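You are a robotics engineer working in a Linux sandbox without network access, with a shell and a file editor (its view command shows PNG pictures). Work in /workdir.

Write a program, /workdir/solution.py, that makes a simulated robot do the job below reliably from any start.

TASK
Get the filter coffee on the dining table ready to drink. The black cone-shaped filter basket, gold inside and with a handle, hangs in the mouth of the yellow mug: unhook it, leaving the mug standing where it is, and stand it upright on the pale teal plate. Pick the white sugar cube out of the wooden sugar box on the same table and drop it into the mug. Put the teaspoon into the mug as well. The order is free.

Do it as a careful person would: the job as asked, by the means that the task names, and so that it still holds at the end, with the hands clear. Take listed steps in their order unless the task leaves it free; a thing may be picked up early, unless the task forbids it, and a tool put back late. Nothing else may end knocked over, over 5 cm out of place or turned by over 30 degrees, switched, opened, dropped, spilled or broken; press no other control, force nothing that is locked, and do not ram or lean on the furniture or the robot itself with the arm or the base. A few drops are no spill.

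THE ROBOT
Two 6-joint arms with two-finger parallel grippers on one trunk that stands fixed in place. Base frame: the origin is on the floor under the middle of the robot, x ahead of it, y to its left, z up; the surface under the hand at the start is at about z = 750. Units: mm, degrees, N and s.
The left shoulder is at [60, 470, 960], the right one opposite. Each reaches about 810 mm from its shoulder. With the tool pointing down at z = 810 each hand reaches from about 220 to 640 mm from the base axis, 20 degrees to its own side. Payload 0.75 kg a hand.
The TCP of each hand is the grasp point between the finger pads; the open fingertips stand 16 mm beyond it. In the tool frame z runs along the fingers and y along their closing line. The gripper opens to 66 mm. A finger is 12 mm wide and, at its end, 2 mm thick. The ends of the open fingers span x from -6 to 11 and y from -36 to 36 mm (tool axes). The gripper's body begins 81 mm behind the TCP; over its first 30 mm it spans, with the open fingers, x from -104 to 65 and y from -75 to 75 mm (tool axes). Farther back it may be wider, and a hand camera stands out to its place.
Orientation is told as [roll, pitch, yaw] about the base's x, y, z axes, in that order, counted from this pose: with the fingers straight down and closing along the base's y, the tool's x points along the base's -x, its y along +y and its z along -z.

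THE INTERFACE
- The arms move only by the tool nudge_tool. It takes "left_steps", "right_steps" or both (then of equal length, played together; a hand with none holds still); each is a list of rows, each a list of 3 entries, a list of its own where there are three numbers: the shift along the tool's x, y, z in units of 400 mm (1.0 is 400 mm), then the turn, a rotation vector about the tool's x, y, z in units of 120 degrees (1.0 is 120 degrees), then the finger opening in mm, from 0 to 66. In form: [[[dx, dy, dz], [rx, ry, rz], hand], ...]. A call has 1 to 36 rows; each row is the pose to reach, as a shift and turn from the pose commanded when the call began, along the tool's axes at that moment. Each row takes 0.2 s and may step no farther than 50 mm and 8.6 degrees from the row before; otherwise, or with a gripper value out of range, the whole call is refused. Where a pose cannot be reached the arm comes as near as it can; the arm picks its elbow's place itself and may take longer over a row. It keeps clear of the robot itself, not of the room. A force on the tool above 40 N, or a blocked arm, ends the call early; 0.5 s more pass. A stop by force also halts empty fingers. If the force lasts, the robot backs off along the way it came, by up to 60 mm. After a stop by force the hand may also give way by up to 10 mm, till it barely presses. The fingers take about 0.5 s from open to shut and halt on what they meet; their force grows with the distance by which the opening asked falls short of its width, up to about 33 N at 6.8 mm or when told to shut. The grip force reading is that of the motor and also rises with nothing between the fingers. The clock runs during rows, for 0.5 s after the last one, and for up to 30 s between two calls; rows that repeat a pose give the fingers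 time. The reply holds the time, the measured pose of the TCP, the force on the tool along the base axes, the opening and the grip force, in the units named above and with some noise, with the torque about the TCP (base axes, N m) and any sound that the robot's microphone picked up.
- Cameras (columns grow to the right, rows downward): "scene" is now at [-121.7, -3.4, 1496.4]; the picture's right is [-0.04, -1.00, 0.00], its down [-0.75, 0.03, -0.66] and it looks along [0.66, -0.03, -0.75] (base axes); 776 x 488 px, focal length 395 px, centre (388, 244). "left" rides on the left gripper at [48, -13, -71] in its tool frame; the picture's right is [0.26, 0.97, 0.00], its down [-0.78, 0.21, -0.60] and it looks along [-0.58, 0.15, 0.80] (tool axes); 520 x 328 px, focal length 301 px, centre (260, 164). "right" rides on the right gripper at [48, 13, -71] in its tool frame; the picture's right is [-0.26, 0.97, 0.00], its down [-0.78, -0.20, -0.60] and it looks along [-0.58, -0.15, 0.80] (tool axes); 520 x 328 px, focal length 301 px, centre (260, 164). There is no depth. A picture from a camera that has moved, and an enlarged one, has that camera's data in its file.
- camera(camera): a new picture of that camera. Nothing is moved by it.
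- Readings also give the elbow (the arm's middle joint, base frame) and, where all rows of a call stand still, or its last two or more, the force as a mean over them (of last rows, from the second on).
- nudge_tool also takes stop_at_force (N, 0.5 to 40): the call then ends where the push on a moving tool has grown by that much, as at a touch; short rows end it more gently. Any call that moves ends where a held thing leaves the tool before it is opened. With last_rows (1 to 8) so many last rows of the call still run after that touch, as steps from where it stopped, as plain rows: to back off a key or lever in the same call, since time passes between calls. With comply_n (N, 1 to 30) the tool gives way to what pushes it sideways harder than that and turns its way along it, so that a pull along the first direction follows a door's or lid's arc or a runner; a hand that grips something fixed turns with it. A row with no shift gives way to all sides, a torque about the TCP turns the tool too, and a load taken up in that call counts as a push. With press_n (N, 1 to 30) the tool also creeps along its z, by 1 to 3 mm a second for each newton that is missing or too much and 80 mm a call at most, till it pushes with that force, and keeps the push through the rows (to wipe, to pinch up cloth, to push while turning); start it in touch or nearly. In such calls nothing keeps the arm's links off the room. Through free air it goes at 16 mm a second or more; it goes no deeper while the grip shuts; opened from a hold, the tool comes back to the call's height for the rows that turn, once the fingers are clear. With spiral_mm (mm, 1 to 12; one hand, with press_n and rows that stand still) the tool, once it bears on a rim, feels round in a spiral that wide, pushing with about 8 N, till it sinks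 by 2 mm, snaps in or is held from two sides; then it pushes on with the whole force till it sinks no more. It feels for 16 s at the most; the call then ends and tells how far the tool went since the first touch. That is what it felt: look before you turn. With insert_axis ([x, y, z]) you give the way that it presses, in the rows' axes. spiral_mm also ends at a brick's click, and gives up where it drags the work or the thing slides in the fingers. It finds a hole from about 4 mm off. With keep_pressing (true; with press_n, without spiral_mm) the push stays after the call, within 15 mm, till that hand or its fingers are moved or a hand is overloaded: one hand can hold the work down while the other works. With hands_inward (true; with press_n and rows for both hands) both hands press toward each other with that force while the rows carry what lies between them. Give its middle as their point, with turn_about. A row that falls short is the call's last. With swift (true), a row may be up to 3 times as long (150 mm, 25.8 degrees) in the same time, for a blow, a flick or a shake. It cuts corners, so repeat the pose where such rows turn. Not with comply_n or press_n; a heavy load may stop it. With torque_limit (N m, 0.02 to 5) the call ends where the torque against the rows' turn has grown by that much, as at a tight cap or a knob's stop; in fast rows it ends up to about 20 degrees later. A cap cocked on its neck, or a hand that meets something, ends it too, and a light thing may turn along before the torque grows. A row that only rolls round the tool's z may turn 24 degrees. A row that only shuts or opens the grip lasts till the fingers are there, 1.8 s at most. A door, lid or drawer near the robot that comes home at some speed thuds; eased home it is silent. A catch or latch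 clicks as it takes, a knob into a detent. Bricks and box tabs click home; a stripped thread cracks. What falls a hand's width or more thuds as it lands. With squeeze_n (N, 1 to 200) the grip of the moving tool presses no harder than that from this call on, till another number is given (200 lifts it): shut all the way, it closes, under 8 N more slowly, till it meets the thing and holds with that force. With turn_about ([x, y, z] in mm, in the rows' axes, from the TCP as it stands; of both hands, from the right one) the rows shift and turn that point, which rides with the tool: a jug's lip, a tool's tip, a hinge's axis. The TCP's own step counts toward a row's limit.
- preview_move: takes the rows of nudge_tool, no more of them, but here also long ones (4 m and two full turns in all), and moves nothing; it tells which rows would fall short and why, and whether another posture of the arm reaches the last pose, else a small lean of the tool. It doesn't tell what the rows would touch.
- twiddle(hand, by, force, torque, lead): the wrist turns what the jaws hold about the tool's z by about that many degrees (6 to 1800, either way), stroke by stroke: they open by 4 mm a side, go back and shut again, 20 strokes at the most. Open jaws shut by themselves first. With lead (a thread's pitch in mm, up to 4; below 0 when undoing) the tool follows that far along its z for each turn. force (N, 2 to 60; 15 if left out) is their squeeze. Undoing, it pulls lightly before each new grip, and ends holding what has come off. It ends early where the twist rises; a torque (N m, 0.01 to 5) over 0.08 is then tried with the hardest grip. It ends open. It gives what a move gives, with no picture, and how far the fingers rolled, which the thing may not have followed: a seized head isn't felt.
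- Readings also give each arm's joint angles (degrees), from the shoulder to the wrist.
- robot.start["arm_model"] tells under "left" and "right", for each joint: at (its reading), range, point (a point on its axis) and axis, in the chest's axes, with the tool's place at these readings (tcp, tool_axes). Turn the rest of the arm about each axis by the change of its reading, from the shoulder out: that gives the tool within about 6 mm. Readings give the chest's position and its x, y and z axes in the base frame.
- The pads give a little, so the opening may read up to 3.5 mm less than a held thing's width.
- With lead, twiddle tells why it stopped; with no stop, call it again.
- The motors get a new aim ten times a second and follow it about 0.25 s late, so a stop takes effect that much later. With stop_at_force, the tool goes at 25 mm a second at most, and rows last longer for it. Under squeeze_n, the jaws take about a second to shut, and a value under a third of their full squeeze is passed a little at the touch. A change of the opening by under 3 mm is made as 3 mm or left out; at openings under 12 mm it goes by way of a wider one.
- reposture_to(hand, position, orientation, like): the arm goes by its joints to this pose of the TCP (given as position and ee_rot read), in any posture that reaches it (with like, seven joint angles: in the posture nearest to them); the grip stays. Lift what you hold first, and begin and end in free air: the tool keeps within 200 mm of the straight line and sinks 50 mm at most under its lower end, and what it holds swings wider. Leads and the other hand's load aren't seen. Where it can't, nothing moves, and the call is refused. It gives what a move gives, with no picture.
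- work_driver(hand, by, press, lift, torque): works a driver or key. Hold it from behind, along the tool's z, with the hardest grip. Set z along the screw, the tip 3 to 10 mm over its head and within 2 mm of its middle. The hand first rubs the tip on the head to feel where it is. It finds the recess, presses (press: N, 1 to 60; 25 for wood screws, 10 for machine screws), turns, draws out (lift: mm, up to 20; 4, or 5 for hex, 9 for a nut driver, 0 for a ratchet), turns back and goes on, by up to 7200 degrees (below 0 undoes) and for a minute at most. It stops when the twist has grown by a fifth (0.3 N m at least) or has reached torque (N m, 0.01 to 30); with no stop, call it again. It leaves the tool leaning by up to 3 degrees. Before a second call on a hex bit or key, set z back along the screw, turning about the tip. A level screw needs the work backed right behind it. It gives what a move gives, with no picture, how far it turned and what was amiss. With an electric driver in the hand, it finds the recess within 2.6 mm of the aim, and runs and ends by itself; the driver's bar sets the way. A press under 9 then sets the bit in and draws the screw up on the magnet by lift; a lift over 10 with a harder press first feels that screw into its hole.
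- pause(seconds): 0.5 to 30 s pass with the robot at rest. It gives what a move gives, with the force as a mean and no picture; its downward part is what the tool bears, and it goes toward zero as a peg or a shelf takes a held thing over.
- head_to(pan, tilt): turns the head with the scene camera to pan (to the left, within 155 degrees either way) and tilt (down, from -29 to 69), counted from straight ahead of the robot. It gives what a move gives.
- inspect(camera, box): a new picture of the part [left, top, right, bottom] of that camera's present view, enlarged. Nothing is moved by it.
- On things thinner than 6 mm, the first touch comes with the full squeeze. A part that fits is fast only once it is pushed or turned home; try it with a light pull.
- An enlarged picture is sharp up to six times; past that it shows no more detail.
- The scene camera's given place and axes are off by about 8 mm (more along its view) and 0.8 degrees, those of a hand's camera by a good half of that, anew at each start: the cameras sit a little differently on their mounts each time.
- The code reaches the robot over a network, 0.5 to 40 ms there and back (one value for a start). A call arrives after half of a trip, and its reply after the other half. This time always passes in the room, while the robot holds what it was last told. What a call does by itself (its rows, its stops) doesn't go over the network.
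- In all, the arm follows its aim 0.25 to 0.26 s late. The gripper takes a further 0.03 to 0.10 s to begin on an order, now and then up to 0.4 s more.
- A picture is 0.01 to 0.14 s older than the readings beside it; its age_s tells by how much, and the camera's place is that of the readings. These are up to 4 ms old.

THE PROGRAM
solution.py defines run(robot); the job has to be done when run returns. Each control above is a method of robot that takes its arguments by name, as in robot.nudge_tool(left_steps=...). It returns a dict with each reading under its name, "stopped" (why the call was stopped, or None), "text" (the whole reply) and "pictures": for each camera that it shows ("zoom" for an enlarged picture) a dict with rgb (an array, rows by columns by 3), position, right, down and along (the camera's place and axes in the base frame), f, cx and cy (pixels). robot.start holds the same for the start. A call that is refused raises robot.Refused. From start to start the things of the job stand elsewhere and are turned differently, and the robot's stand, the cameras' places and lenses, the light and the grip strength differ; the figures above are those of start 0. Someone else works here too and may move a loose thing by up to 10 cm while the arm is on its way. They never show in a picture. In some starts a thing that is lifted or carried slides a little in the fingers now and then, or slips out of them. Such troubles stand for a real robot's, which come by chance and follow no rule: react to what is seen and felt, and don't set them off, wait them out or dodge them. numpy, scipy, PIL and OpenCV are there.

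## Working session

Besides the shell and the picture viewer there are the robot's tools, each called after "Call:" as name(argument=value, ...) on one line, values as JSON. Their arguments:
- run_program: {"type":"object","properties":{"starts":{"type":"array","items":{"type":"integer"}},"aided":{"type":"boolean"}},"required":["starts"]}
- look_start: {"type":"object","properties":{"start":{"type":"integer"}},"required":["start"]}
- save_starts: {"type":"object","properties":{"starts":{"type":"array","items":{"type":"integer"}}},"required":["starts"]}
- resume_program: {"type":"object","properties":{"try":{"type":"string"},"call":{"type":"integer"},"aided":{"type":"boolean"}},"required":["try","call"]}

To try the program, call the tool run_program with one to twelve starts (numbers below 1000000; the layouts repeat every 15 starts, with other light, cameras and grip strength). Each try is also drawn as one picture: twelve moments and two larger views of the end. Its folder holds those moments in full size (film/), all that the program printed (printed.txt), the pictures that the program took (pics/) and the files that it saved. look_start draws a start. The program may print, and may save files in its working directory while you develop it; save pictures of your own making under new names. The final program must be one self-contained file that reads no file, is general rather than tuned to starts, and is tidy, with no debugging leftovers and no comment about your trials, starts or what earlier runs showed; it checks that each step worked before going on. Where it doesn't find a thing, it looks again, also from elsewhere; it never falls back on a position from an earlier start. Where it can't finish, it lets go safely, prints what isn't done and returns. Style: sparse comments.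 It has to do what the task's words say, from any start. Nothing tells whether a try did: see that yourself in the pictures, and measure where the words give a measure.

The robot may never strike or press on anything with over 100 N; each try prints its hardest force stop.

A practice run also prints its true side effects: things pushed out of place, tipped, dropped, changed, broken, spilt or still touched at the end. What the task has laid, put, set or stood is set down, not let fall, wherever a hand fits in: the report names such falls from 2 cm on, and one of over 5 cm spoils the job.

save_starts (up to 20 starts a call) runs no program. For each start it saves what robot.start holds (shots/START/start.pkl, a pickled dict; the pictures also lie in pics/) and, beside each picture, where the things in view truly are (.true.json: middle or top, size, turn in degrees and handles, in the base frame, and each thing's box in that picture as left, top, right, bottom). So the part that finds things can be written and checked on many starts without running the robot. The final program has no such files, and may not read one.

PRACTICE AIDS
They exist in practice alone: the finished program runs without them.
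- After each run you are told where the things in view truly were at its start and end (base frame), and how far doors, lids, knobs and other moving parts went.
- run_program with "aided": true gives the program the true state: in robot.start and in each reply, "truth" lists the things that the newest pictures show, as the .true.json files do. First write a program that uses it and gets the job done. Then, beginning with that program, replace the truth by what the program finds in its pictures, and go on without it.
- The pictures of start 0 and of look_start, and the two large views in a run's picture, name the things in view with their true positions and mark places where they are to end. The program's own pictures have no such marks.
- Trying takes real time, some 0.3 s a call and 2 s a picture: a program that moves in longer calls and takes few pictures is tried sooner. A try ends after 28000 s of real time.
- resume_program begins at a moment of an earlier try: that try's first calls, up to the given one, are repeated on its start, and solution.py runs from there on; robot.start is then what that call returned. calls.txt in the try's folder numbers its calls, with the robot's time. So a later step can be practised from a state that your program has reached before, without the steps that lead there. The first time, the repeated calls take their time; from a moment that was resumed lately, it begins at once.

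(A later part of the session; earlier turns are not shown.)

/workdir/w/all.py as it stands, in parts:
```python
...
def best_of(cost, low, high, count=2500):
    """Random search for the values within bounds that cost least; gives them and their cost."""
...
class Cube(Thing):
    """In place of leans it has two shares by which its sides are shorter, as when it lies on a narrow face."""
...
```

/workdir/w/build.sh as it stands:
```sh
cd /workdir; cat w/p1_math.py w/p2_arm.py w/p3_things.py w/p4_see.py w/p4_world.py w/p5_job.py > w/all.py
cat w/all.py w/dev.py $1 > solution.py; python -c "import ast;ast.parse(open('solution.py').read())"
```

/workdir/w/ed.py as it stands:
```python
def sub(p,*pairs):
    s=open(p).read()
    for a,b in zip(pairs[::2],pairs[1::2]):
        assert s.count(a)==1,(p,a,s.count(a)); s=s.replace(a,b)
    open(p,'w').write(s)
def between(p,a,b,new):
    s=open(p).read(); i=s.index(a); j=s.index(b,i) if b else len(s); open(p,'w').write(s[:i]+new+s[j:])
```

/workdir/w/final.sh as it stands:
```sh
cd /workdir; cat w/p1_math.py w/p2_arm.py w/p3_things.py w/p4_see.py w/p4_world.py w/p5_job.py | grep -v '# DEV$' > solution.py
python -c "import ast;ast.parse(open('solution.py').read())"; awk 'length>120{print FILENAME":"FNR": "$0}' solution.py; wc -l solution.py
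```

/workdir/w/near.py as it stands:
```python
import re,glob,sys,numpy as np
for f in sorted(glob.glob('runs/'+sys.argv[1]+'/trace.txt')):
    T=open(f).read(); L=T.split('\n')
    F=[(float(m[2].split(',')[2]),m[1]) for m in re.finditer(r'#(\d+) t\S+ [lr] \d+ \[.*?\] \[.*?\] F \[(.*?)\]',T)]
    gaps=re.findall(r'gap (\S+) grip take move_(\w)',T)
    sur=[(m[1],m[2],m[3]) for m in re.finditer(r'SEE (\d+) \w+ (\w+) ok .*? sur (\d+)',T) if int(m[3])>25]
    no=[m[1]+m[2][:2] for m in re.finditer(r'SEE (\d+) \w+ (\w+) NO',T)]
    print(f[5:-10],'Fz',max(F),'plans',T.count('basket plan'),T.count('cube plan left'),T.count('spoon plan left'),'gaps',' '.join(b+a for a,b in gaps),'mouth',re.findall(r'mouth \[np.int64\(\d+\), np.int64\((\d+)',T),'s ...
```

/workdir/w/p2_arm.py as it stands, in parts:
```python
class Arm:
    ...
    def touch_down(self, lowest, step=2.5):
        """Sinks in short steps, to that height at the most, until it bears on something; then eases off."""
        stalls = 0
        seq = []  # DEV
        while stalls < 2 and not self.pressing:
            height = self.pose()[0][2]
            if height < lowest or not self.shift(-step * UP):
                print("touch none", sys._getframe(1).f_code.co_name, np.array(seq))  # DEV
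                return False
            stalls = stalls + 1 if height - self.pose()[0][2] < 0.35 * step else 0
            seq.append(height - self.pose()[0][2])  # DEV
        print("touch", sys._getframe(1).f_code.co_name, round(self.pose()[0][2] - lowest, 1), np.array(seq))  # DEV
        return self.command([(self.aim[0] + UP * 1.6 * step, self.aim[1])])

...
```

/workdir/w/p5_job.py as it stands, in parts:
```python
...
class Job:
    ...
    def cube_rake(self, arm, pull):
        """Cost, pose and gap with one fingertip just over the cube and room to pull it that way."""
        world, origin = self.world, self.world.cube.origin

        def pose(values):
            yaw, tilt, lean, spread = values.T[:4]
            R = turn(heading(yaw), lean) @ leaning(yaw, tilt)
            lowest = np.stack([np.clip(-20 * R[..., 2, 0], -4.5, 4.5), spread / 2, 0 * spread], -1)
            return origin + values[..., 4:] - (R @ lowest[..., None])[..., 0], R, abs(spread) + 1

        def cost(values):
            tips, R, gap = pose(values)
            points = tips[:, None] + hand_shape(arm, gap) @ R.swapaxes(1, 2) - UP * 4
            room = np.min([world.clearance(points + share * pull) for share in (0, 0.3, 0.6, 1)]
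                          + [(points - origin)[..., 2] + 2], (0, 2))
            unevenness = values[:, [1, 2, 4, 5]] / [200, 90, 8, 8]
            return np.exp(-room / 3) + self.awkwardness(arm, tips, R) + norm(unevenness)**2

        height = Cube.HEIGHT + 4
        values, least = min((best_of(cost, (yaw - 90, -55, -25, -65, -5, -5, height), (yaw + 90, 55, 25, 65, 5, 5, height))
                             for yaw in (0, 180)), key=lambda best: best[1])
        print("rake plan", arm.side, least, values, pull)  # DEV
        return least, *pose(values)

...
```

```bash
cd /workdir; for s in 0 1 2 3 4 5 6 7; do echo == $s; grep -E "cube plan left|rake plan|\* sugar cube|\* wooden|hack|touch.*free_cube" runs/042_start$s/trace.txt | cut -c1-170 | awk '/hack/{f=1} f' | uniq | head -45; done
```

```text
== 0
! hack 0 (-29.41727429365951, 38) [523.1 176.5 750. ]
      * sugar cube [531.0, 169.0, 762.0] yaw -50.0 tilt 0 [756.0, 768.0]
cube plan left 0.534049993112846 [39.3 26.6  9.  26.3 -2.2 -1.2  5.4]
      * sugar cube [532.0, 168.0, 764.0] yaw -48.0 tilt 10 [757.0, 772.0]
      * sugar cube [515.0, 143.0, 821.0] yaw -48.0 tilt 10 [813.0, 828.0]
      * sugar cube [514.0, 142.0, 864.0] yaw -47.0 tilt 11 [857.0, 872.0]
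      * sugar cube [465.0, -30.0, 896.0] yaw -141.0 tilt 1 [890.0, 902.0]
      * sugar cube [464.0, -32.0, 850.0] yaw -142.0 tilt 1 [844.0, 856.0]
      * sugar cube [462.0, -44.0, 762.0] yaw -140.0 tilt 0 [756.0, 768.0]
== 1
! hack 4 (np.int64(68), 38) [677.  176.2 749. ]
      * sugar cube [640.0, 171.0, 762.0] yaw -102.0 tilt 180 [756.0, 768.0]
cube plan left 1.4017636009889074 [280.1   4.   21.7  26.4   1.3  -0.2   6.1]
rake plan left 0.036936928611838046 [ -2.8  26.6  -0.2 -64.4  -0.1   0.3  16. ] [ -0.2 -17.6   0. ]
touch free_cube 14.4 [0.6 1.7 0.1 0.2]
  #97 t125.4 l 1 [648.3 203.6 770. ] [0.1, -26.7, -3.6] F [-3.5, 1.9, 3.8] gap 65.1 touch_down free_cube move_cube
      * sugar cube [641.0, 157.0, 762.0] yaw -101.0 tilt 180 [756.0, 768.0]
cube plan left 0.5593081890515474 [ 9.5 38.6  4.3 28.5  0.2 -0.5  5. ]
      * sugar cube [642.0, 156.0, 763.0] yaw -78.0 tilt 177 [756.0, 769.0]
      * sugar cube [602.0, 145.0, 816.0] yaw -78.0 tilt 177 [810.0, 823.0]
      * sugar cube [601.0, 146.0, 859.0] yaw -78.0 tilt 177 [853.0, 866.0]
      * sugar cube [512.0, -25.0, 892.0] yaw -135.0 tilt 174 [885.0, 899.0]
      * sugar cube [513.0, -29.0, 851.0] yaw -136.0 tilt 175 [844.0, 858.0]
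      * sugar cube [510.0, -28.0, 844.0] yaw -136.0 tilt 174 [837.0, 851.0]
      * sugar cube [493.0, -27.0, 762.0] yaw -128.0 tilt 180 [756.0, 768.0]
== 2
! hack 2 (68, 3.156876258792469) [672.  141.5 749.5]
      * sugar cube [664.0, 143.0, 762.0] yaw -158.0 tilt 180 [756.0, 768.0]
cube plan left 0.418452291386832 [ 4.1 41.9 -0.6 28.9 -0.3 -0.2  4.5]
      * sugar cube [666.0, 145.0, 762.0] yaw -176.0 tilt 179 [756.0, 768.0]
      * sugar cube [620.0, 145.0, 808.0] yaw -176.0 tilt 179 [802.0, 814.0]
      * sugar cube [619.0, 146.0, 852.0] yaw -175.0 tilt 179 [846.0, 858.0]
      * sugar cube [516.0, -31.0, 894.0] yaw 133.0 tilt 173 [887.0, 901.0]
      * sugar cube [514.0, -32.0, 849.0] yaw 133.0 tilt 173 [842.0, 856.0]
      * sugar cube [515.0, -20.0, 762.0] yaw 129.0 tilt 180 [756.0, 768.0]
== 3
! hack 2 (68, 6.792701779109887) [671.6 197.  749.1]
      * sugar cube [669.0, 207.0, 762.0] yaw 143.0 tilt 180 [756.0, 768.0]
cube plan left 0.7686422161832434 [29.2 33.2 -3.7 28.  -2.1 -0.9  4.7]
      * sugar cube [671.0, 207.0, 763.0] yaw 119.0 tilt 176 [756.0, 770.0]
      * sugar cube [636.0, 193.0, 817.0] yaw 118.0 tilt 176 [811.0, 824.0]
      * sugar cube [635.0, 192.0, 861.0] yaw 118.0 tilt 176 [854.0, 867.0]
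      * sugar cube [516.0, 20.0, 898.0] yaw 46.0 tilt 168 [890.0, 906.0]
      * sugar cube [515.0, 20.0, 891.0] yaw 46.0 tilt 168 [883.0, 899.0]
      * sugar cube [515.0, 20.0, 847.0] yaw 46.0 tilt 168 [839.0, 855.0]
      * sugar cube [529.0, 21.0, 762.0] yaw 96.0 tilt 180 [756.0, 768.0]
== 4
! hack 4 (np.int64(68), 38) [672.  177.4 749.3]
      * sugar cube [656.0, 172.0, 762.0] yaw -115.0 tilt 180 [756.0, 768.0]
cube plan left 2.0624216220989435 [24.4 48.5 -0.8 27.8 -3.3 -3.9  5.8]
rake plan left 0.04469952547634974 [ -3.   27.8  -0.7 -64.3  -0.3   0.3  16. ] [ -7.3 -17.3   0.1]
touch free_cube 14.7 [ 1.   1.2 -0.   0.3]
  #95 t123.8 l 1 [662.  199.2 772.2] [-1.9, -29.2, 1.2] F [-15.7, 8.7, 6.2] gap 64.8 touch_down free_cube move_cube
      * sugar cube [657.0, 170.0, 762.0] yaw -116.0 tilt 180 [756.0, 768.0]
      * sugar cube [653.0, 156.0, 762.0] yaw -115.0 tilt 180 [756.0, 768.0]
cube plan left 0.8541201562414262 [-22.7  27.5  14.8  23.2   2.1  -0.3   6.3]
      * sugar cube [652.0, 155.0, 765.0] yaw -112.0 tilt 167 [757.0, 773.0]
      * sugar cube [613.0, 156.0, 820.0] yaw -112.0 tilt 167 [812.0, 827.0]
      * sugar cube [613.0, 155.0, 864.0] yaw -112.0 tilt 167 [856.0, 872.0]
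      * sugar cube [511.0, -28.0, 895.0] yaw -138.0 tilt 173 [888.0, 902.0]
      * sugar cube [509.0, -25.0, 846.0] yaw -138.0 tilt 173 [838.0, 853.0]
      * sugar cube [491.0, -28.0, 762.0] yaw -138.0 tilt 180 [756.0, 768.0]
== 5
! hack 5 (-68, -38) [538.4 102.6 750.5]
      * sugar cube [541.0, 109.0, 762.0] yaw -145.0 tilt 180 [756.0, 768.0]
cube plan left 1.6676979186779919 [ 10.9  -6.3 -16.4  28.9   3.3   3.2   4.6]
rake plan left 0.057035749894062154 [-88.6  23.1  -2.9  61.3  -0.1   0.3  16. ] [17.5 17.2 -0.2]
touch free_cube 17.8 [-1.   0.2]
  #112 t163.1 l 1 [513.8 105.5 777.5] [-3.4, -24.7, -87.4] F [-11.7, 6.0, 2.0] gap 61.9 touch_down free_cube move_cube
cube plan left 1.6678850728592465 [ 12.1  -9.  -16.7  33.    4.    4.4   5.8]
rake plan left 0.05723932907588433 [106.8  -8.7  -0.5 -65.   -0.1   0.5  16. ] [17.6 17.3 -0.1]
      * sugar cube [543.0, 109.0, 762.0] yaw -145.0 tilt 180 [756.0, 768.0]
touch free_cube 14.1 [ 2.1  1.3 -0.1  0.6]
  #134 t204.8 l 1 [512.8  97.5 768.8] [0.7, 10.0, 106.7] F [-1.1, 0.1, 2.8] gap 65.9 touch_down free_cube move_cube
      * sugar cube [559.0, 124.0, 762.0] yaw -145.0 tilt 180 [756.0, 768.0]
      * sugar cube [558.0, 127.0, 762.0] yaw -145.0 tilt 180 [756.0, 768.0]
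cube plan left 0.5279016599128014 [ 28.6  -5.1 -11.2  25.7   0.8   0.1   4.6]
      * sugar cube [559.0, 127.0, 764.0] yaw -154.0 tilt 167 [756.0, 771.0]
      * wooden sugar box [606.0, 138.0, 777.0] yaw 1.0 tilt 0 [750.0, 805.0]
      * sugar cube [554.0, 142.0, 824.0] yaw -154.0 tilt 168 [816.0, 831.0]
      * sugar cube [554.0, 143.0, 868.0] yaw -154.0 tilt 169 [861.0, 876.0]
      * sugar cube [508.0, -24.0, 894.0] yaw 133.0 tilt 139 [884.0, 903.0]
      * sugar cube [506.0, -24.0, 846.0] yaw 133.0 tilt 139 [836.0, 856.0]
      * sugar cube [512.0, -25.0, 762.0] yaw 132.0 tilt 180 [756.0, 768.0]
== 6
! hack 1 (32.36277465058295, -38) [589.3  52.6 749.6]
      * sugar cube [591.0, 52.0, 762.0] yaw 76.0 tilt 0 [756.0, 768.0]
cube plan left 0.6320594423616359 [ 97.3 -35.   -4.6  32.2   1.3  -0.1   5.3]
      * sugar cube [592.0, 49.0, 763.0] yaw 93.0 tilt 7 [756.0, 770.0]
      * sugar cube [583.0, 88.0, 819.0] yaw 93.0 tilt 7 [812.0, 826.0]
      * sugar cube [582.0, 89.0, 863.0] yaw 93.0 tilt 6 [856.0, 870.0]
      * sugar cube [460.0, -77.0, 888.0] yaw -58.0 tilt 70 [878.0, 898.0]
      * sugar cube [459.0, -75.0, 840.0] yaw -59.0 tilt 70 [831.0, 850.0]
      * sugar cube [471.0, -60.0, 764.0] yaw 53.0 tilt 90 [756.0, 772.0]
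== 7
! hack 5 (-68, -38) [486.4 101.7 750.7]
cube plan left 0.9021460188947553 [ 16.6 -18.5 -17.4  22.1   0.2   0.2   5.3]
rake plan left 0.06933291813497039 [-84.6  18.3  -3.3  61.1   0.    0.6  16. ] [18.4 18.3 -0.2]
touch free_cube 17.7 [-0.4  0. ]
  #98 t136.0 l 1 [463.9 105.4 779.3] [-4.4, -20.1, -80.7] F [-0.8, -0.8, 0.4] gap 62.1 touch_down free_cube move_cube
cube plan left 0.9077515513348241 [ 16.4 -16.3 -17.1  23.4   0.9   1.    5.3]
rake plan left 0.0687844154369592 [102.3  -3.7   1.4 -64.2  -0.2   0.7  16. ] [18.4 18.3 -0.1]
      * sugar cube [491.0, 107.0, 762.0] yaw 15.0 tilt 180 [756.0, 768.0]
touch free_cube 12.8 [3.  1.3 0.2 0.4]
  #122 t179.1 l 1 [458.5 103.3 770.5] [2.8, 5.7, 105.0] F [7.3, -4.6, 7.2] gap 66.0 touch_down free_cube move_cube
      * sugar cube [508.0, 118.0, 763.0] yaw 15.0 tilt 175 [756.0, 769.0]
      * wooden sugar box [568.0, 150.0, 777.0] yaw -1.0 tilt 0 [750.0, 805.0]
      * sugar cube [508.0, 119.0, 762.0] yaw 15.0 tilt 180 [756.0, 768.0]
cube plan left 0.9170726557060258 [ 13.6 -15.4 -18.3  22.4  -0.7   0.    5.4]
rake plan left 0.07309891000205093 [252.   28.9   0.2  64.    0.1   0.4  16. ] [14.6 17.8 -0.1]
touch free_cube 14.7 [2.5 0.7 0.6]
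  #145 t220.1 l 1 [481.4 123.3 775.7] [0.2, -31.4, -108.4] F [-5.1, 3.0, 2.5] gap 66.0 touch_down free_cube move_cube
      * sugar cube [521.0, 132.0, 762.0] yaw 16.0 tilt 180 [756.0, 768.0]
      * sugar cube [521.0, 134.0, 762.0] yaw 17.0 tilt 180 [756.0, 768.0]
cube plan left 0.2539419333329537 [17.6 -5.9 -9.3 29.2 -0.1  0.3  4.8]
      * sugar cube [521.0, 135.0, 764.0] yaw 16.0 tilt 168 [756.0, 772.0]
      * sugar cube [521.0, 148.0, 827.0] yaw 16.0 tilt 168 [819.0, 835.0]
      * sugar cube [521.0, 149.0, 872.0] yaw 16.0 tilt 168 [864.0, 879.0]
      * sugar cube [461.0, -29.0, 897.0] yaw -51.0 tilt 149 [888.0, 907.0]
      * sugar cube [461.0, -30.0, 849.0] yaw -52.0 tilt 149 [840.0, 859.0]
      * sugar cube [455.0, -47.0, 764.0] yaw -78.0 tilt 90 [756.0, 772.0]
```

```bash
cd /workdir; awk '/#11[0-9] /{f=1} /#128 /{f=0} f' runs/042_start7/trace.txt | cut -c1-190; echo; awk '/#90 /{f=1} /#103 /{f=0} f' runs/042_start7/trace.txt | cut -c1-190
```

```text
  #110 t158.8 l 25 [ 327.9  400.2 1081. ] [-3.6, 0.2, 0.9] F [12.8, -3.4, 5.2] gap 66.0 follow travel park
cube plan left 0.9077515513348241 [ 16.4 -16.3 -17.1  23.4   0.9   1.    5.3]
cube plan right 8.012327327404854 [ 61.2  42.5 -10.9  26.    3.3  -4.2   6.1]
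rake plan left 0.0687844154369592 [102.3  -3.7   1.4 -64.2  -0.2   0.7  16. ] [18.4 18.3 -0.1]
  #111 t167.9 l 20 [460.3  91.1 874.6] [3.4, 5.8, 104.0] F [-15.8, 14.4, -0.9] gap 66.0 follow travel close_in
  #112 t169.5 l 5 [462.7 102.1 840.6] [2.7, 6.2, 104.5] F [3.5, -3.7, 5.0] gap 66.0 follow glide steer
  #113 t170.4 l 2 [458.7 109.3 827.7] [3.2, 5.5, 104.5] F [5.1, -4.3, 4.6] gap 66.0 follow glide steer
  #114 t171.7 l 4 [460.8 107.7 800.6] [2.8, 5.4, 104.6] F [-1.0, 1.2, 4.2] gap 66.0 follow glide steer
  #115 t172.7 l 2 [459.6 105.2 796. ] [2.8, 5.5, 104.5] F [3.3, -2.1, 5.7] gap 66.0 follow glide steer
  #116 t173.8 l 3 [459.2 103.9 776.9] [3.0, 5.5, 104.9] F [3.7, -2.3, 5.4] gap 66.0 follow glide steer
  #117 t174.7 l 2 [458.9 104.2 775.4] [3.0, 5.5, 104.9] F [3.2, -1.3, 5.1] gap 66.0 follow glide steer
  #118 t175.6 l 2 [457.6 104.7 772.3] [3.1, 5.4, 105.0] F [1.0, 0.0, 4.5] gap 66.0 follow glide shift
  #119 t176.5 l 2 [457.1 104.4 771. ] [3.1, 5.4, 105.0] F [-0.7, 1.8, 6.9] gap 66.0 follow glide shift
      * sugar cube [491.0, 107.0, 762.0] yaw 15.0 tilt 180 [756.0, 768.0]
  #120 t177.5 l 2 [457.9 103.8 770.9] [3.0, 5.6, 105.0] F [-5.0, 4.6, 8.4] gap 66.0 follow glide shift
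  #121 t178.4 l 2 [458.5 103.3 770.5] [2.8, 5.7, 105.0] F [-4.1, 4.8, 10.3] gap 65.7 follow glide shift
touch free_cube 12.8 [3.  1.3 0.2 0.4]
  #122 t179.1 l 1 [458.5 103.3 770.5] [2.8, 5.7, 105.0] F [7.3, -4.6, 7.2] gap 66.0 touch_down free_cube move_cube
  #123 t181.2 l 8 [474.2 116.1 770.7] [2.6, 6.2, 104.6] F [-15.8, 8.8, 6.3] gap 65.7 follow glide shift
      * sugar cube [508.0, 118.0, 763.0] yaw 15.0 tilt 175 [756.0, 769.0]
      * wooden sugar box [568.0, 150.0, 777.0] yaw -1.0 tilt 0 [750.0, 805.0]
  #124 t182.2 l 2 [475.7 120.2 777.3] [3.0, 5.8, 104.8] F [-2.0, 0.5, -8.2] gap 66.0 follow glide shift
      * sugar cube [508.0, 119.0, 762.0] yaw 15.0 tilt 180 [756.0, 768.0]
  #125 t184.1 l 7 [474.7 123.2 841.1] [3.0, 5.9, 104.5] F [0.4, 1.0, -8.2] gap 66.0 follow glide shift
  #126 t185.6 l 5 [476.8 124.4 887. ] [3.1, 5.9, 104.2] F [-0.5, 0.1, -8.1] gap 66.0 follow glide shift
  #127 t190.1 l 20 [ 328.2  397.8 1080.4] [-3.6, 0.3, 0.9] F [12.5, -5.4, 5.9] gap 66.0 follow travel park

  #90 t128.2 l 5 [462.9 123.  831. ] [-4.9, -20.1, -81.2] F [-14.0, 9.9, 1.9] gap 62.1 follow glide steer
  #91 t129.5 l 4 [463.9 112.7 799.8] [-4.7, -20.0, -80.9] F [-12.6, 10.1, 4.5] gap 62.1 follow glide steer
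  #92 t130.6 l 3 [461.9 103.9 779.2] [-4.7, -20.0, -80.8] F [-12.8, 9.5, 4.6] gap 62.1 follow glide steer
  #93 t131.6 l 2 [463.3 102.9 779.5] [-4.4, -20.2, -80.7] F [3.3, -2.7, -5.8] gap 62.1 follow glide steer
  #94 t132.5 l 2 [462.4 105.1 778.2] [-4.6, -20.0, -80.7] F [15.7, -12.2, -6.6] gap 62.1 follow glide steer
  #95 t133.4 l 2 [461.1 106.3 779. ] [-4.9, -19.8, -80.8] F [-0.2, -2.2, -8.3] gap 62.1 follow glide steer
  #96 t134.3 l 2 [462.8 105.6 779.4] [-4.6, -20.0, -80.7] F [-4.2, 2.6, 1.7] gap 62.1 follow glide shift
  #97 t135.3 l 2 [463.9 105.3 779.4] [-4.4, -20.2, -80.7] F [-3.1, 1.4, 2.9] gap 62.1 follow glide shift
touch free_cube 17.7 [-0.4  0. ]
  #98 t136.0 l 1 [463.9 105.4 779.3] [-4.4, -20.1, -80.7] F [-0.8, -0.8, 0.4] gap 62.1 touch_down free_cube move_cube
  #99 t138.1 l 8 [481.6 123.9 777.6] [-4.6, -19.9, -80.7] F [-16.4, 8.8, 3.0] gap 62.1 follow glide shift
  #100 t139.0 l 2 [483.5 124.7 784.1] [-4.3, -20.2, -80.8] F [13.2, -9.4, -8.2] gap 62.1 follow glide shift
  #101 t140.9 l 7 [480.9 144.8 843.9] [-4.9, -20.1, -80.9] F [5.3, -3.4, -7.0] gap 62.1 follow glide shift
  #102 t142.5 l 5 [480.9 145.3 886.7] [-5.1, -20.0, -80.7] F [-0.7, -1.0, -8.7] gap 62.1 follow glide shift
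```

```bash
cd /workdir; python - <<'EOF'
import sys; sys.path.insert(0,'w')
from ed import *
sub('w/p2_arm.py', '''        stalls = 0
        seq = []  # DEV''', '''        stalls = -1  # the first step may only take up the joints' friction
        seq = []  # DEV''')
sub('w/p5_job.py', '''        height = Cube.HEIGHT + 4
        values, least = min((best_of(cost, (yaw - 90, -55, -25, -65, -5, -5, height), (yaw + 90, 55, 25, 65, 5, 5, height))
                             for yaw in (0, 180)), key=lambda best: best[1])''',
'''        span = np.array([90, 55, 25, 65, 5, 5, 0])
        middles = [np.array([yaw, 0, 0, 0, 0, 0, Cube.HEIGHT + 4]) for yaw in (0, 180)]
        values, least = min((best_of(cost, mid - span, mid + span) for mid in middles), key=lambda best: best[1])''')
EOF
sh w/final.sh; sh w/build.sh
```

```text
1316 solution.py
```

Call:
run_program(starts=[70200,70201,70202,70203,70204,70205,70206,70207,70208,70209,70210,70211])

```text
start 70200: the program ran to its end; ended at 156 s after 104 calls; force stops 0; side effects: none; picture: runs/043_start70200/film.png
truly, at the start (base frame, mm): filter basket middle [474.0, -30.0, 882.0], turned 0.0 degrees; teal plate middle [328.0, 269.0, 758.0], turned -30.0 degrees; sugar cube middle [540.0, 140.0, 762.0], turned 0.0 degrees; yellow mug middle [475.0, -30.0, 796.0], turned 0.0 degrees; teaspoon middle [390.0, -180.0, 753.0], turned 90.0 degrees; wooden sugar box middle [555.0, 140.0, 777.0], turned 0.0 degrees
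truly, at the end (base frame, mm): filter basket middle [336.0, 288.0, 796.0], turned 70.0 degrees; teal plate middle [328.0, 269.0, 758.0], turned -30.0 degrees; yellow mug middle [475.0, -30.0, 796.0], turned 0.0 degrees; teaspoon middle [465.0, -23.0, 809.0], turned -91.0 degrees
Done.
cpu 22

start 70201: the program ran to its end; ended at 184 s after 132 calls; force stops 0; side effects: none; picture: runs/043_start70201/film.png
truly, at the start (base frame, mm): filter basket middle [524.0, -30.0, 882.0], turned 0.0 degrees; teal plate middle [399.0, 262.0, 758.0], turned 176.0 degrees; sugar cube middle [590.0, 140.0, 762.0], turned 0.0 degrees; yellow mug middle [525.0, -30.0, 796.0], turned 0.0 degrees; teaspoon middle [440.0, -180.0, 753.0], turned 90.0 degrees; wooden sugar box middle [605.0, 140.0, 777.0], turned 0.0 degrees
truly, at the end (base frame, mm): filter basket middle [404.0, 273.0, 796.0], turned 60.0 degrees; teal plate middle [399.0, 262.0, 758.0], turned 176.0 degrees; sugar cube middle [528.0, -31.0, 762.0], turned -47.0 degrees; yellow mug middle [525.0, -30.0, 796.0], turned 0.0 degrees; teaspoon middle [517.0, -27.0, 809.0], turned -172.0 degrees
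  #91 !! stopped in row 7 (right hand): the held thing left the tool; the commanded pose is now the measured one []
Done.
cpu 27

start 70202: the program ran to its end; ended at 162 s after 109 calls; force stops 0; side effects: none; picture: runs/043_start70202/film.png
truly, at the start (base frame, mm): filter basket middle [524.0, -30.0, 882.0], turned 0.0 degrees; teal plate middle [350.0, 278.0, 758.0], turned -105.0 degrees; sugar cube middle [590.0, 140.0, 762.0], turned 0.0 degrees; yellow mug middle [525.0, -30.0, 796.0], turned 0.0 degrees; teaspoon middle [440.0, -180.0, 753.0], turned 90.0 degrees; wooden sugar box middle [605.0, 140.0, 777.0], turned 0.0 degrees
truly, at the end (base frame, mm): filter basket middle [367.0, 267.0, 796.0], turned -24.0 degrees; teal plate middle [350.0, 278.0, 758.0], turned -105.0 degrees; sugar cube middle [528.0, -23.0, 764.0], turned -31.0 degrees; yellow mug middle [525.0, -30.0, 796.0], turned 0.0 degrees; teaspoon middle [513.0, -23.0, 809.0], turned -94.0 degrees
Done.
cpu 22

start 70203: the program ran to its end; ended at 173 s after 111 calls; force stops 0; side effects: none; picture: runs/043_start70203/film.png
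truly, at the start (base frame, mm): filter basket middle [524.0, 20.0, 882.0], turned 0.0 degrees; teal plate middle [340.0, 212.0, 758.0], turned 174.0 degrees; sugar cube middle [590.0, 190.0, 762.0], turned 0.0 degrees; yellow mug middle [525.0, 20.0, 796.0], turned 0.0 degrees; teaspoon middle [440.0, -130.0, 753.0], turned 90.0 degrees; wooden sugar box middle [605.0, 190.0, 777.0], turned 0.0 degrees
truly, at the end (base frame, mm): filter basket middle [350.0, 203.0, 796.0], turned -41.0 degrees; teal plate middle [340.0, 212.0, 758.0], turned 174.0 degrees; yellow mug middle [525.0, 20.0, 796.0], turned 0.0 degrees; teaspoon middle [513.0, 3.0, 813.0], turned 97.0 degrees
Done.
cpu 24

start 70204: the program ran to its end; ended at 161 s after 107 calls; force stops 0; side effects: none; picture: runs/043_start70204/film.png
truly, at the start (base frame, mm): filter basket middle [524.0, -30.0, 882.0], turned 0.0 degrees; teal plate middle [383.0, 158.0, 758.0], turned -88.0 degrees; sugar cube middle [590.0, 140.0, 762.0], turned 0.0 degrees; yellow mug middle [525.0, -30.0, 796.0], turned 0.0 degrees; teaspoon middle [440.0, -180.0, 753.0], turned 90.0 degrees; wooden sugar box middle [605.0, 140.0, 777.0], turned 0.0 degrees
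truly, at the end (base frame, mm): filter basket middle [394.0, 171.0, 796.0], turned 47.0 degrees; teal plate middle [383.0, 158.0, 758.0], turned -88.0 degrees; yellow mug middle [525.0, -30.0, 796.0], turned 0.0 degrees; teaspoon middle [517.0, -28.0, 809.0], turned -172.0 degrees
Done.
cpu 26

start 70205: the program ran to its end; ended at 156 s after 103 calls; force stops 0; side effects: none; picture: runs/043_start70205/film.png
truly, at the start (base frame, mm): filter basket middle [524.0, -30.0, 882.0], turned 0.0 degrees; teal plate middle [365.0, 266.0, 758.0], turned -75.0 degrees; sugar cube middle [590.0, 140.0, 762.0], turned 0.0 degrees; yellow mug middle [525.0, -30.0, 796.0], turned 0.0 degrees; teaspoon middle [440.0, -180.0, 753.0], turned 90.0 degrees; wooden sugar box middle [605.0, 140.0, 777.0], turned 0.0 degrees
truly, at the end (base frame, mm): filter basket middle [374.0, 278.0, 796.0], turned 60.0 degrees; teal plate middle [365.0, 266.0, 758.0], turned -75.0 degrees; sugar cube middle [517.0, -21.0, 764.0], turned 10.0 degrees; yellow mug middle [525.0, -30.0, 796.0], turned 0.0 degrees; teaspoon middle [512.0, -23.0, 809.0], turned -95.0 degrees
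Done.
cpu 22

start 70206: the program ran to its end; ended at 205 s after 138 calls; force stops 0; side effects: none; picture: runs/043_start70206/film.png
truly, at the start (base frame, mm): filter basket middle [474.0, -80.0, 882.0], turned 0.0 degrees; teal plate middle [313.0, 134.0, 758.0], turned -30.0 degrees; sugar cube middle [540.0, 90.0, 762.0], turned 0.0 degrees; yellow mug middle [475.0, -80.0, 796.0], turned 0.0 degrees; teaspoon middle [390.0, -230.0, 753.0], turned 90.0 degrees; wooden sugar box middle [555.0, 90.0, 777.0], turned 0.0 degrees
truly, at the end (base frame, mm): filter basket middle [316.0, 160.0, 796.0], turned 74.0 degrees; teal plate middle [313.0, 134.0, 758.0], turned -30.0 degrees; yellow mug middle [475.0, -80.0, 796.0], turned 0.0 degrees; teaspoon middle [461.0, -73.0, 808.0], turned -78.0 degrees
  #90 !! stopped in row 8 (right hand): the held thing left the tool; the commanded pose is now the measured one []
Done.
cpu 39

start 70207: the program ran to its end; ended at 154 s after 103 calls; force stops 0; side effects: none; picture: runs/043_start70207/film.png
truly, at the start (base frame, mm): filter basket middle [474.0, -30.0, 882.0], turned 0.0 degrees; teal plate middle [307.0, 278.0, 758.0], turned 75.0 degrees; sugar cube middle [540.0, 140.0, 762.0], turned 0.0 degrees; yellow mug middle [475.0, -30.0, 796.0], turned 0.0 degrees; teaspoon middle [390.0, -180.0, 753.0], turned 90.0 degrees; wooden sugar box middle [555.0, 140.0, 777.0], turned 0.0 degrees
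truly, at the end (base frame, mm): filter basket middle [321.0, 301.0, 796.0], turned 70.0 degrees; teal plate middle [307.0, 278.0, 758.0], turned 75.0 degrees; yellow mug middle [475.0, -30.0, 796.0], turned 0.0 degrees; teaspoon middle [467.0, -29.0, 809.0], turned -170.0 degrees
Done.
cpu 22

start 70208: the program ran to its end; ended at 148 s after 101 calls; force stops 0; side effects: none; picture: runs/043_start70208/film.png
truly, at the start (base frame, mm): filter basket middle [524.0, -30.0, 882.0], turned 0.0 degrees; teal plate middle [371.0, 238.0, 758.0], turned 137.0 degrees; sugar cube middle [590.0, 140.0, 762.0], turned 0.0 degrees; yellow mug middle [525.0, -30.0, 796.0], turned 0.0 degrees; teaspoon middle [440.0, -180.0, 753.0], turned 90.0 degrees; wooden sugar box middle [605.0, 140.0, 777.0], turned 0.0 degrees
truly, at the end (base frame, mm): filter basket middle [380.0, 247.0, 796.0], turned 50.0 degrees; teal plate middle [371.0, 238.0, 758.0], turned 136.0 degrees; sugar cube middle [528.0, -29.0, 764.0], turned -16.0 degrees; yellow mug middle [525.0, -30.0, 796.0], turned 0.0 degrees; teaspoon middle [517.0, -29.0, 809.0], turned -171.0 degrees
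Done.
cpu 22

start 70209: the program ran to its end; ended at 179 s after 120 calls; force stops 0; side effects: none; picture: runs/043_start70209/film.png
truly, at the start (base frame, mm): filter basket middle [524.0, -30.0, 882.0], turned 0.0 degrees; teal plate middle [383.0, 165.0, 758.0], turned -77.0 degrees; sugar cube middle [590.0, 140.0, 762.0], turned 0.0 degrees; yellow mug middle [525.0, -30.0, 796.0], turned 0.0 degrees; teaspoon middle [440.0, -180.0, 753.0], turned 90.0 degrees; wooden sugar box middle [605.0, 140.0, 777.0], turned 0.0 degrees
truly, at the end (base frame, mm): filter basket middle [396.0, 175.0, 796.0], turned 40.0 degrees; teal plate middle [383.0, 165.0, 758.0], turned -77.0 degrees; sugar cube middle [517.0, -46.0, 762.0], turned -31.0 degrees; yellow mug middle [525.0, -30.0, 796.0], turned 0.0 degrees; teaspoon middle [502.0, -23.0, 809.0], turned 4.0 degrees
Done.
cpu 26

start 70210: the program ran to its end; ended at 156 s after 101 calls; force stops 0; side effects: none; picture: runs/043_start70210/film.png
truly, at the start (base frame, mm): filter basket middle [574.0, -30.0, 882.0], turned 0.0 degrees; teal plate middle [418.0, 157.0, 758.0], turned -87.0 degrees; sugar cube middle [640.0, 140.0, 762.0], turned 0.0 degrees; yellow mug middle [575.0, -30.0, 796.0], turned 0.0 degrees; teaspoon middle [490.0, -180.0, 753.0], turned 90.0 degrees
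truly, at the end (base frame, mm): filter basket middle [432.0, 145.0, 796.0], turned -52.0 degrees; teal plate middle [418.0, 157.0, 758.0], turned -87.0 degrees; sugar cube middle [571.0, -38.0, 762.0], turned -52.0 degrees; yellow mug middle [575.0, -30.0, 796.0], turned 0.0 degrees; teaspoon middle [563.0, -37.0, 808.0], turned 92.0 degrees
Done.
cpu 22

start 70211: the program ran to its end; ended at 150 s after 101 calls; force stops 0; side effects: none; picture: runs/043_start70211/film.png
truly, at the start (base frame, mm): filter basket middle [574.0, 20.0, 882.0], turned 0.0 degrees; teal plate middle [426.0, 305.0, 758.0], turned -89.0 degrees; sugar cube middle [640.0, 190.0, 762.0], turned 0.0 degrees; yellow mug middle [575.0, 20.0, 796.0], turned 0.0 degrees; teaspoon middle [490.0, -130.0, 753.0], turned 90.0 degrees
truly, at the end (base frame, mm): filter basket middle [432.0, 319.0, 796.0], turned 61.0 degrees; teal plate middle [426.0, 305.0, 758.0], turned -89.0 degrees; sugar cube middle [573.0, 24.0, 764.0], turned 7.0 degrees; yellow mug middle [575.0, 20.0, 796.0], turned 0.0 degrees; teaspoon middle [567.0, 19.0, 808.0], turned 147.0 degrees
Done.
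cpu 22
```

```bash
cd /workdir; python w/near.py '043*'; for s in 70201 70206; do grep -B8 -A6 "held thing left" runs/043_start$s/trace.txt | cut -c1-170; echo; done; sh w/final.sh; grep -n "DEV\|print(\|pickle\|open(\|sys\.\|truth" solution.py; python -m pyflakes solution.py 2>&1 | head
```

```text
043_start70200 Fz (20.0, '85') plans 1 1 1 gaps b2.0 c14.9 s10.6 mouth ['1094'] sur [] no 66cu
043_start70201 Fz (21.0, '38') plans 1 1 2 gaps b1.9 c14.8 s10.7 s10.7 mouth ['0', '2316'] sur [] no 69cu
043_start70202 Fz (17.0, '42') plans 1 1 1 gaps b5.0 c14.8 s10.8 mouth ['899'] sur [] no 74cu
043_start70203 Fz (16.4, '39') plans 1 1 2 gaps b2.0 c14.8 s10.5 mouth ['736'] sur [('74', 'spoon')] no 66cu
043_start70204 Fz (18.3, '89') plans 1 2 1 gaps b1.9 c14.9 s10.8 mouth ['2257'] sur [('55', 'cube')] no 50cu 73cu
043_start70205 Fz (20.4, '40') plans 1 1 1 gaps b2.0 c14.9 s10.6 mouth ['882'] sur [] no 68cu
043_start70206 Fz (21.2, '117') plans 1 1 2 gaps b2.5 c15.0 s10.9 s10.8 mouth ['0', '1022'] sur [] no 71cu 98sp 99sp 100sp
043_start70207 Fz (22.7, '85') plans 1 1 1 gaps b2.6 c15.0 s10.7 mouth ['2280'] sur [] no 69cu
043_start70208 Fz (15.7, '38') plans 1 1 1 gaps b2.0 c15.0 s10.6 mouth ['2222'] sur [] no 68cu
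043_start70209 Fz (16.1, '98') plans 1 2 1 gaps b1.9 c14.9 s10.5 mouth ['1487'] sur [('61', 'cube')] no 55cu 80cu 104mu
043_start70210 Fz (15.6, '83') plans 1 1 1 gaps b3.1 c14.8 s10.6 mouth ['711'] sur [] no 67cu
043_start70211 Fz (17.5, '40') plans 1 1 1 gaps b2.0 c14.9 s10.6 mouth ['1968'] sur [] no 67cu
  #85 t109.6 r 2 [ 435.9 -217.9  751.4] [0.4, 28.4, -89.6] F [-11.6, -4.4, 6.0] gap 30.0 follow glide shift
  #86 t110.5 r 2 [ 436.3 -217.3  750.3] [0.5, 28.6, -89.6] F [-8.9, -3.5, 5.6] gap 30.0 follow glide shift
  #87 t111.5 r 2 [ 436.6 -217.1  749.3] [0.6, 28.6, -89.4] F [-9.9, -4.8, 9.1] gap 29.5 follow glide shift
  #88 t112.4 r 2 [ 437.1 -217.   749.2] [0.7, 28.8, -89.3] F [-13.4, -8.4, 16.3] gap 28.9 follow glide shift
touch move_spoon 13.1 [2.9 1.  1.  0.1]
  #89 t113.1 r 1 [ 437.  -217.1  749.2] [0.7, 28.8, -89.3] F [-9.3, -5.8, 10.3] gap 28.9 touch_down move_spoon place_spoon
  #90 t114.2 r 2 [ 438.2 -217.2  749.5] [0.6, 28.7, -89.9] F [-7.8, -4.0, 5.4] gap 10.7 grip take move_spoon
  #91 t116.6 r 9 [ 435.7 -218.8  804.1] [0.1, 28.2, -90.0] F [-2.1, -0.6, 0.2] gap 0.0 follow glide shift
  #91 !! stopped in row 7 (right hand): the held thing left the tool; the commanded pose is now the measured one []
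  #92 t117.7 r 2 [ 435.9 -218.8  804.2] [0.2, 28.2, -90.0] F [-3.4, -1.6, -0.6] gap 36.0 grip let_go move_spoon
  #93 t119.4 r 6 [ 434.2 -220.   852.2] [-0.1, 27.9, -90.5] F [-3.2, -0.7, -9.5] gap 36.0 follow glide shift
  #94 t123.8 r 19 [ 328.8 -398.8 1076.3] [-1.1, -1.4, -1.0] F [-0.4, 1.0, -9.6] gap 36.0 follow travel park
  #96 inspect scene None
     SEE 96 scene mug ok sc 0.47 seen 1.00 bo 0.82 sur -4 [512.8 -30.2 750.2  -0.1  -0.3  -4.9] [  2.8   1.3 -12.7  -0.    0.2  -0. ]
  #97 inspect scene None

  #84 t110.0 r 2 [ 379.6 -266.8  750.7] [0.2, 27.8, -86.1] F [-8.0, -3.8, 5.8] gap 30.0 follow glide shift
  #85 t111.0 r 2 [ 379.5 -266.6  749.1] [0.3, 27.8, -85.9] F [-6.8, -2.8, 7.5] gap 30.0 follow glide shift
  #86 t111.9 r 2 [ 379.9 -266.5  748.5] [0.5, 27.9, -85.7] F [-7.6, -5.0, 13.3] gap 30.7 follow glide shift
  #87 t112.8 r 2 [ 380.3 -266.5  748.4] [0.6, 28.0, -85.6] F [-12.8, -9.8, 19.9] gap 31.3 follow glide shift
touch move_spoon 14.0 [2.8 1.6 0.6 0.1]
  #88 t113.5 r 1 [ 380.2 -266.5  748.4] [0.5, 27.9, -85.7] F [-6.8, -5.9, 12.3] gap 31.1 touch_down move_spoon place_spoon
  #89 t114.7 r 2 [ 378.9 -265.3  748.3] [0.3, 28.0, -86.1] F [-6.5, -3.5, 9.5] gap 10.9 grip take move_spoon
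  #90 t117.2 r 9 [ 381.3 -268.1  810.2] [0.8, 27.3, -86.3] F [4.1, 2.0, 0.9] gap 0.0 follow glide shift
  #90 !! stopped in row 8 (right hand): the held thing left the tool; the commanded pose is now the measured one []
  #91 t118.4 r 2 [ 381.3 -267.8  810.3] [0.9, 27.4, -86.1] F [2.9, 1.2, -0.2] gap 36.0 grip let_go move_spoon
  #92 t120.1 r 6 [ 381.5 -270.7  856.2] [0.6, 26.5, -87.1] F [-2.6, 0.1, -9.3] gap 36.0 follow glide shift
  #93 t124.4 r 19 [ 332.6 -408.3 1076.9] [-3.7, -1.0, -0.1] F [0.9, 0.7, -7.6] gap 36.0 follow travel park
  #95 inspect scene None
     SEE 95 scene mug ok sc 0.40 seen 1.00 bo 0.84 sur 0 [461.4 -80.  750.1  -0.1  -0.2   2.2] [13.8  0.3 -6.9 -0.2 -0.1  0.5]
  #96 inspect scene None

1316 solution.py
1314:        print("Stopped by a refused call:", refusal)
1316:    print("Not done: " + ", ".join(job.undone) if job.undone else "Done.")
python3.13: No module named pyflakes
```

Call:
run_program(starts=[81312,81313,81314,81315,81316,81317,81318,81319,81320,81321,81322,81323])

```text
start 81312: the program ran to its end; ended at 158 s after 108 calls; force stops 0; side effects: none; picture: runs/044_start81312/film.png
truly, at the start (base frame, mm): filter basket middle [524.0, -30.0, 882.0], turned 0.0 degrees; teal plate middle [348.0, 175.0, 758.0], turned 68.0 degrees; sugar cube middle [590.0, 140.0, 762.0], turned 0.0 degrees; yellow mug middle [525.0, -30.0, 796.0], turned 0.0 degrees; teaspoon middle [440.0, -180.0, 753.0], turned 90.0 degrees
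truly, at the end (base frame, mm): filter basket middle [353.0, 192.0, 796.0], turned 63.0 degrees; teal plate middle [348.0, 175.0, 758.0], turned 68.0 degrees; sugar cube middle [529.0, -28.0, 762.0], turned -63.0 degrees; yellow mug middle [525.0, -30.0, 796.0], turned 0.0 degrees; teaspoon middle [517.0, -28.0, 808.0], turned -174.0 degrees
Done.

start 81313: the program ran to its end; ended at 159 s after 106 calls; force stops 0; side effects: none; picture: runs/044_start81313/film.png
truly, at the start (base frame, mm): filter basket middle [474.0, -30.0, 882.0], turned 0.0 degrees; teal plate middle [318.0, 245.0, 758.0], turned 82.0 degrees; sugar cube middle [540.0, 140.0, 762.0], turned 0.0 degrees; yellow mug middle [475.0, -30.0, 796.0], turned 0.0 degrees; teaspoon middle [390.0, -180.0, 753.0], turned 90.0 degrees; wooden sugar box middle [555.0, 140.0, 777.0], turned 0.0 degrees
truly, at the end (base frame, mm): filter basket middle [328.0, 263.0, 796.0], turned 60.0 degrees; teal plate middle [318.0, 245.0, 758.0], turned 82.0 degrees; sugar cube middle [457.0, -11.0, 762.0], turned 13.0 degrees; yellow mug middle [475.0, -30.0, 796.0], turned 0.0 degrees; teaspoon middle [461.0, -23.0, 808.0], turned -75.0 degrees
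Done.

start 81314: the program ran to its end; ended at 153 s after 103 calls; force stops 0; side effects: none; picture: runs/044_start81314/film.png
truly, at the start (base frame, mm): filter basket middle [524.0, 20.0, 882.0], turned 0.0 degrees; teal plate middle [341.0, 232.0, 758.0], turned -94.0 degrees; sugar cube middle [590.0, 190.0, 762.0], turned 0.0 degrees; yellow mug middle [525.0, 20.0, 796.0], turned 0.0 degrees; teaspoon middle [440.0, -130.0, 753.0], turned 90.0 degrees
truly, at the end (base frame, mm): filter basket middle [357.0, 239.0, 796.0], turned 30.0 degrees; teal plate middle [341.0, 232.0, 758.0], turned -94.0 degrees; sugar cube middle [527.0, 35.0, 764.0], turned -66.0 degrees; yellow mug middle [525.0, 20.0, 796.0], turned 0.0 degrees; teaspoon middle [510.0, 13.0, 808.0], turned 100.0 degrees
Done.

start 81315: the program ran to its end; ended at 205 s after 139 calls; force stops 0; side effects: none; picture: runs/044_start81315/film.png
truly, at the start (base frame, mm): filter basket middle [474.0, -30.0, 882.0], turned 0.0 degrees; teal plate middle [328.0, 269.0, 758.0], turned -30.0 degrees; sugar cube middle [540.0, 140.0, 762.0], turned 0.0 degrees; yellow mug middle [475.0, -30.0, 796.0], turned 0.0 degrees; teaspoon middle [390.0, -180.0, 753.0], turned 90.0 degrees; wooden sugar box middle [555.0, 140.0, 777.0], turned 0.0 degrees
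truly, at the end (base frame, mm): filter basket middle [338.0, 288.0, 796.0], turned 68.0 degrees; teal plate middle [328.0, 269.0, 758.0], turned -30.0 degrees; yellow mug middle [475.0, -30.0, 796.0], turned 0.0 degrees; teaspoon middle [457.0, -24.0, 808.0], turned -69.0 degrees
Done.

start 81316: the program ran to its end; ended at 223 s after 143 calls; force stops 0; side effects: none; picture: runs/044_start81316/film.png
truly, at the start (base frame, mm): filter basket middle [524.0, -30.0, 882.0], turned 0.0 degrees; teal plate middle [399.0, 262.0, 758.0], turned 176.0 degrees; sugar cube middle [590.0, 140.0, 762.0], turned 0.0 degrees; yellow mug middle [525.0, -30.0, 796.0], turned 0.0 degrees; teaspoon middle [440.0, -180.0, 753.0], turned 90.0 degrees; wooden sugar box middle [605.0, 140.0, 777.0], turned 0.0 degrees
truly, at the end (base frame, mm): filter basket middle [406.0, 274.0, 796.0], turned 60.0 degrees; teal plate middle [399.0, 262.0, 758.0], turned 176.0 degrees; sugar cube middle [522.0, -23.0, 762.0], turned 136.0 degrees; yellow mug middle [525.0, -30.0, 796.0], turned 0.0 degrees; teaspoon middle [518.0, -31.0, 809.0], turned -163.0 degrees
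Done.

start 81317: the program ran to its end; ended at 168 s after 107 calls; force stops 0; side effects: none; picture: runs/044_start81317/film.png
truly, at the start (base frame, mm): filter basket middle [524.0, -30.0, 882.0], turned 0.0 degrees; teal plate middle [350.0, 278.0, 758.0], turned -105.0 degrees; sugar cube middle [590.0, 140.0, 762.0], turned 0.0 degrees; yellow mug middle [525.0, -30.0, 796.0], turned 0.0 degrees; teaspoon middle [440.0, -180.0, 753.0], turned 90.0 degrees; wooden sugar box middle [605.0, 140.0, 777.0], turned 0.0 degrees
truly, at the end (base frame, mm): filter basket middle [364.0, 268.0, 796.0], turned -23.0 degrees; teal plate middle [350.0, 278.0, 758.0], turned -105.0 degrees; sugar cube middle [531.0, -25.0, 764.0], turned -33.0 degrees; yellow mug middle [525.0, -30.0, 796.0], turned 0.0 degrees; teaspoon middle [489.0, -20.0, 816.0], turned -12.0 degrees
Done.

start 81318: the program ran to its end; ended at 194 s after 135 calls; force stops 0; side effects: none; picture: runs/044_start81318/film.png
truly, at the start (base frame, mm): filter basket middle [524.0, 20.0, 882.0], turned 0.0 degrees; teal plate middle [340.0, 212.0, 758.0], turned 174.0 degrees; sugar cube middle [590.0, 190.0, 762.0], turned 0.0 degrees; yellow mug middle [525.0, 20.0, 796.0], turned 0.0 degrees; teaspoon middle [440.0, -130.0, 753.0], turned 90.0 degrees; wooden sugar box middle [605.0, 190.0, 777.0], turned 0.0 degrees
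truly, at the end (base frame, mm): filter basket middle [354.0, 203.0, 796.0], turned -32.0 degrees; teal plate middle [340.0, 212.0, 758.0], turned 174.0 degrees; yellow mug middle [525.0, 20.0, 796.0], turned 0.0 degrees; teaspoon middle [531.0, 24.0, 817.0], turned -166.0 degrees
Done.

start 81319: the program ran to its end; ended at 153 s after 102 calls; force stops 0; side effects: none; picture: runs/044_start81319/film.png
truly, at the start (base frame, mm): filter basket middle [524.0, -30.0, 882.0], turned 0.0 degrees; teal plate middle [383.0, 158.0, 758.0], turned -88.0 degrees; sugar cube middle [590.0, 140.0, 762.0], turned 0.0 degrees; yellow mug middle [525.0, -30.0, 796.0], turned 0.0 degrees; teaspoon middle [440.0, -180.0, 753.0], turned 90.0 degrees; wooden sugar box middle [605.0, 140.0, 777.0], turned 0.0 degrees
truly, at the end (base frame, mm): filter basket middle [393.0, 168.0, 796.0], turned 49.0 degrees; teal plate middle [383.0, 158.0, 758.0], turned -88.0 degrees; sugar cube middle [516.0, -21.0, 762.0], turned -1.0 degrees; yellow mug middle [525.0, -30.0, 796.0], turned 0.0 degrees; teaspoon middle [518.0, -30.0, 809.0], turned -163.0 degrees
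Done.

start 81320: the program ran to its end; ended at 172 s after 114 calls; force stops 0; side effects: none; picture: runs/044_start81320/film.png
truly, at the start (base frame, mm): filter basket middle [524.0, -30.0, 882.0], turned 0.0 degrees; teal plate middle [365.0, 266.0, 758.0], turned -75.0 degrees; sugar cube middle [590.0, 140.0, 762.0], turned 0.0 degrees; yellow mug middle [525.0, -30.0, 796.0], turned 0.0 degrees; teaspoon middle [440.0, -180.0, 753.0], turned 90.0 degrees; wooden sugar box middle [605.0, 140.0, 777.0], turned 0.0 degrees
truly, at the end (base frame, mm): filter basket middle [372.0, 275.0, 796.0], turned 60.0 degrees; teal plate middle [365.0, 266.0, 758.0], turned -75.0 degrees; yellow mug middle [525.0, -30.0, 796.0], turned 0.0 degrees; teaspoon middle [512.0, -23.0, 809.0], turned -115.0 degrees
Done.

start 81321: the program ran to its end; ended at 177 s after 114 calls; force stops 0; side effects: none; picture: runs/044_start81321/film.png
truly, at the start (base frame, mm): filter basket middle [474.0, -80.0, 882.0], turned 0.0 degrees; teal plate middle [313.0, 134.0, 758.0], turned -30.0 degrees; sugar cube middle [540.0, 90.0, 762.0], turned 0.0 degrees; yellow mug middle [475.0, -80.0, 796.0], turned 0.0 degrees; teaspoon middle [390.0, -230.0, 753.0], turned 90.0 degrees; wooden sugar box middle [555.0, 90.0, 777.0], turned 0.0 degrees
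truly, at the end (base frame, mm): filter basket middle [316.0, 159.0, 796.0], turned 76.0 degrees; teal plate middle [313.0, 134.0, 758.0], turned -30.0 degrees; yellow mug middle [475.0, -80.0, 796.0], turned 0.0 degrees; teaspoon middle [453.0, -54.0, 820.0], turned -58.0 degrees
Done.

start 81322: the program ran to its end; ended at 157 s after 107 calls; force stops 0; side effects: none; picture: runs/044_start81322/film.png
truly, at the start (base frame, mm): filter basket middle [474.0, -30.0, 882.0], turned 0.0 degrees; teal plate middle [307.0, 278.0, 758.0], turned 75.0 degrees; sugar cube middle [540.0, 140.0, 762.0], turned 0.0 degrees; yellow mug middle [475.0, -30.0, 796.0], turned 0.0 degrees; teaspoon middle [390.0, -180.0, 753.0], turned 90.0 degrees; wooden sugar box middle [555.0, 140.0, 777.0], turned 0.0 degrees
truly, at the end (base frame, mm): filter basket middle [315.0, 297.0, 796.0], turned 67.0 degrees; teal plate middle [307.0, 278.0, 758.0], turned 75.0 degrees; sugar cube middle [480.0, -23.0, 762.0], turned -45.0 degrees; yellow mug middle [475.0, -30.0, 796.0], turned 0.0 degrees; teaspoon middle [461.0, -23.0, 808.0], turned -77.0 degrees
Done.

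start 81323: the program ran to its end; ended at 150 s after 102 calls; force stops 0; side effects: none; picture: runs/044_start81323/film.png
truly, at the start (base frame, mm): filter basket middle [524.0, -30.0, 882.0], turned 0.0 degrees; teal plate middle [371.0, 238.0, 758.0], turned 137.0 degrees; sugar cube middle [590.0, 140.0, 762.0], turned 0.0 degrees; yellow mug middle [525.0, -30.0, 796.0], turned 0.0 degrees; teaspoon middle [440.0, -180.0, 753.0], turned 90.0 degrees
truly, at the end (base frame, mm): filter basket middle [382.0, 247.0, 796.0], turned 50.0 degrees; teal plate middle [371.0, 238.0, 758.0], turned 136.0 degrees; sugar cube middle [520.0, -19.0, 762.0], turned -21.0 degrees; yellow mug middle [525.0, -30.0, 796.0], turned 0.0 degrees; teaspoon middle [517.0, -29.0, 809.0], turned -170.0 degrees
Done.
```

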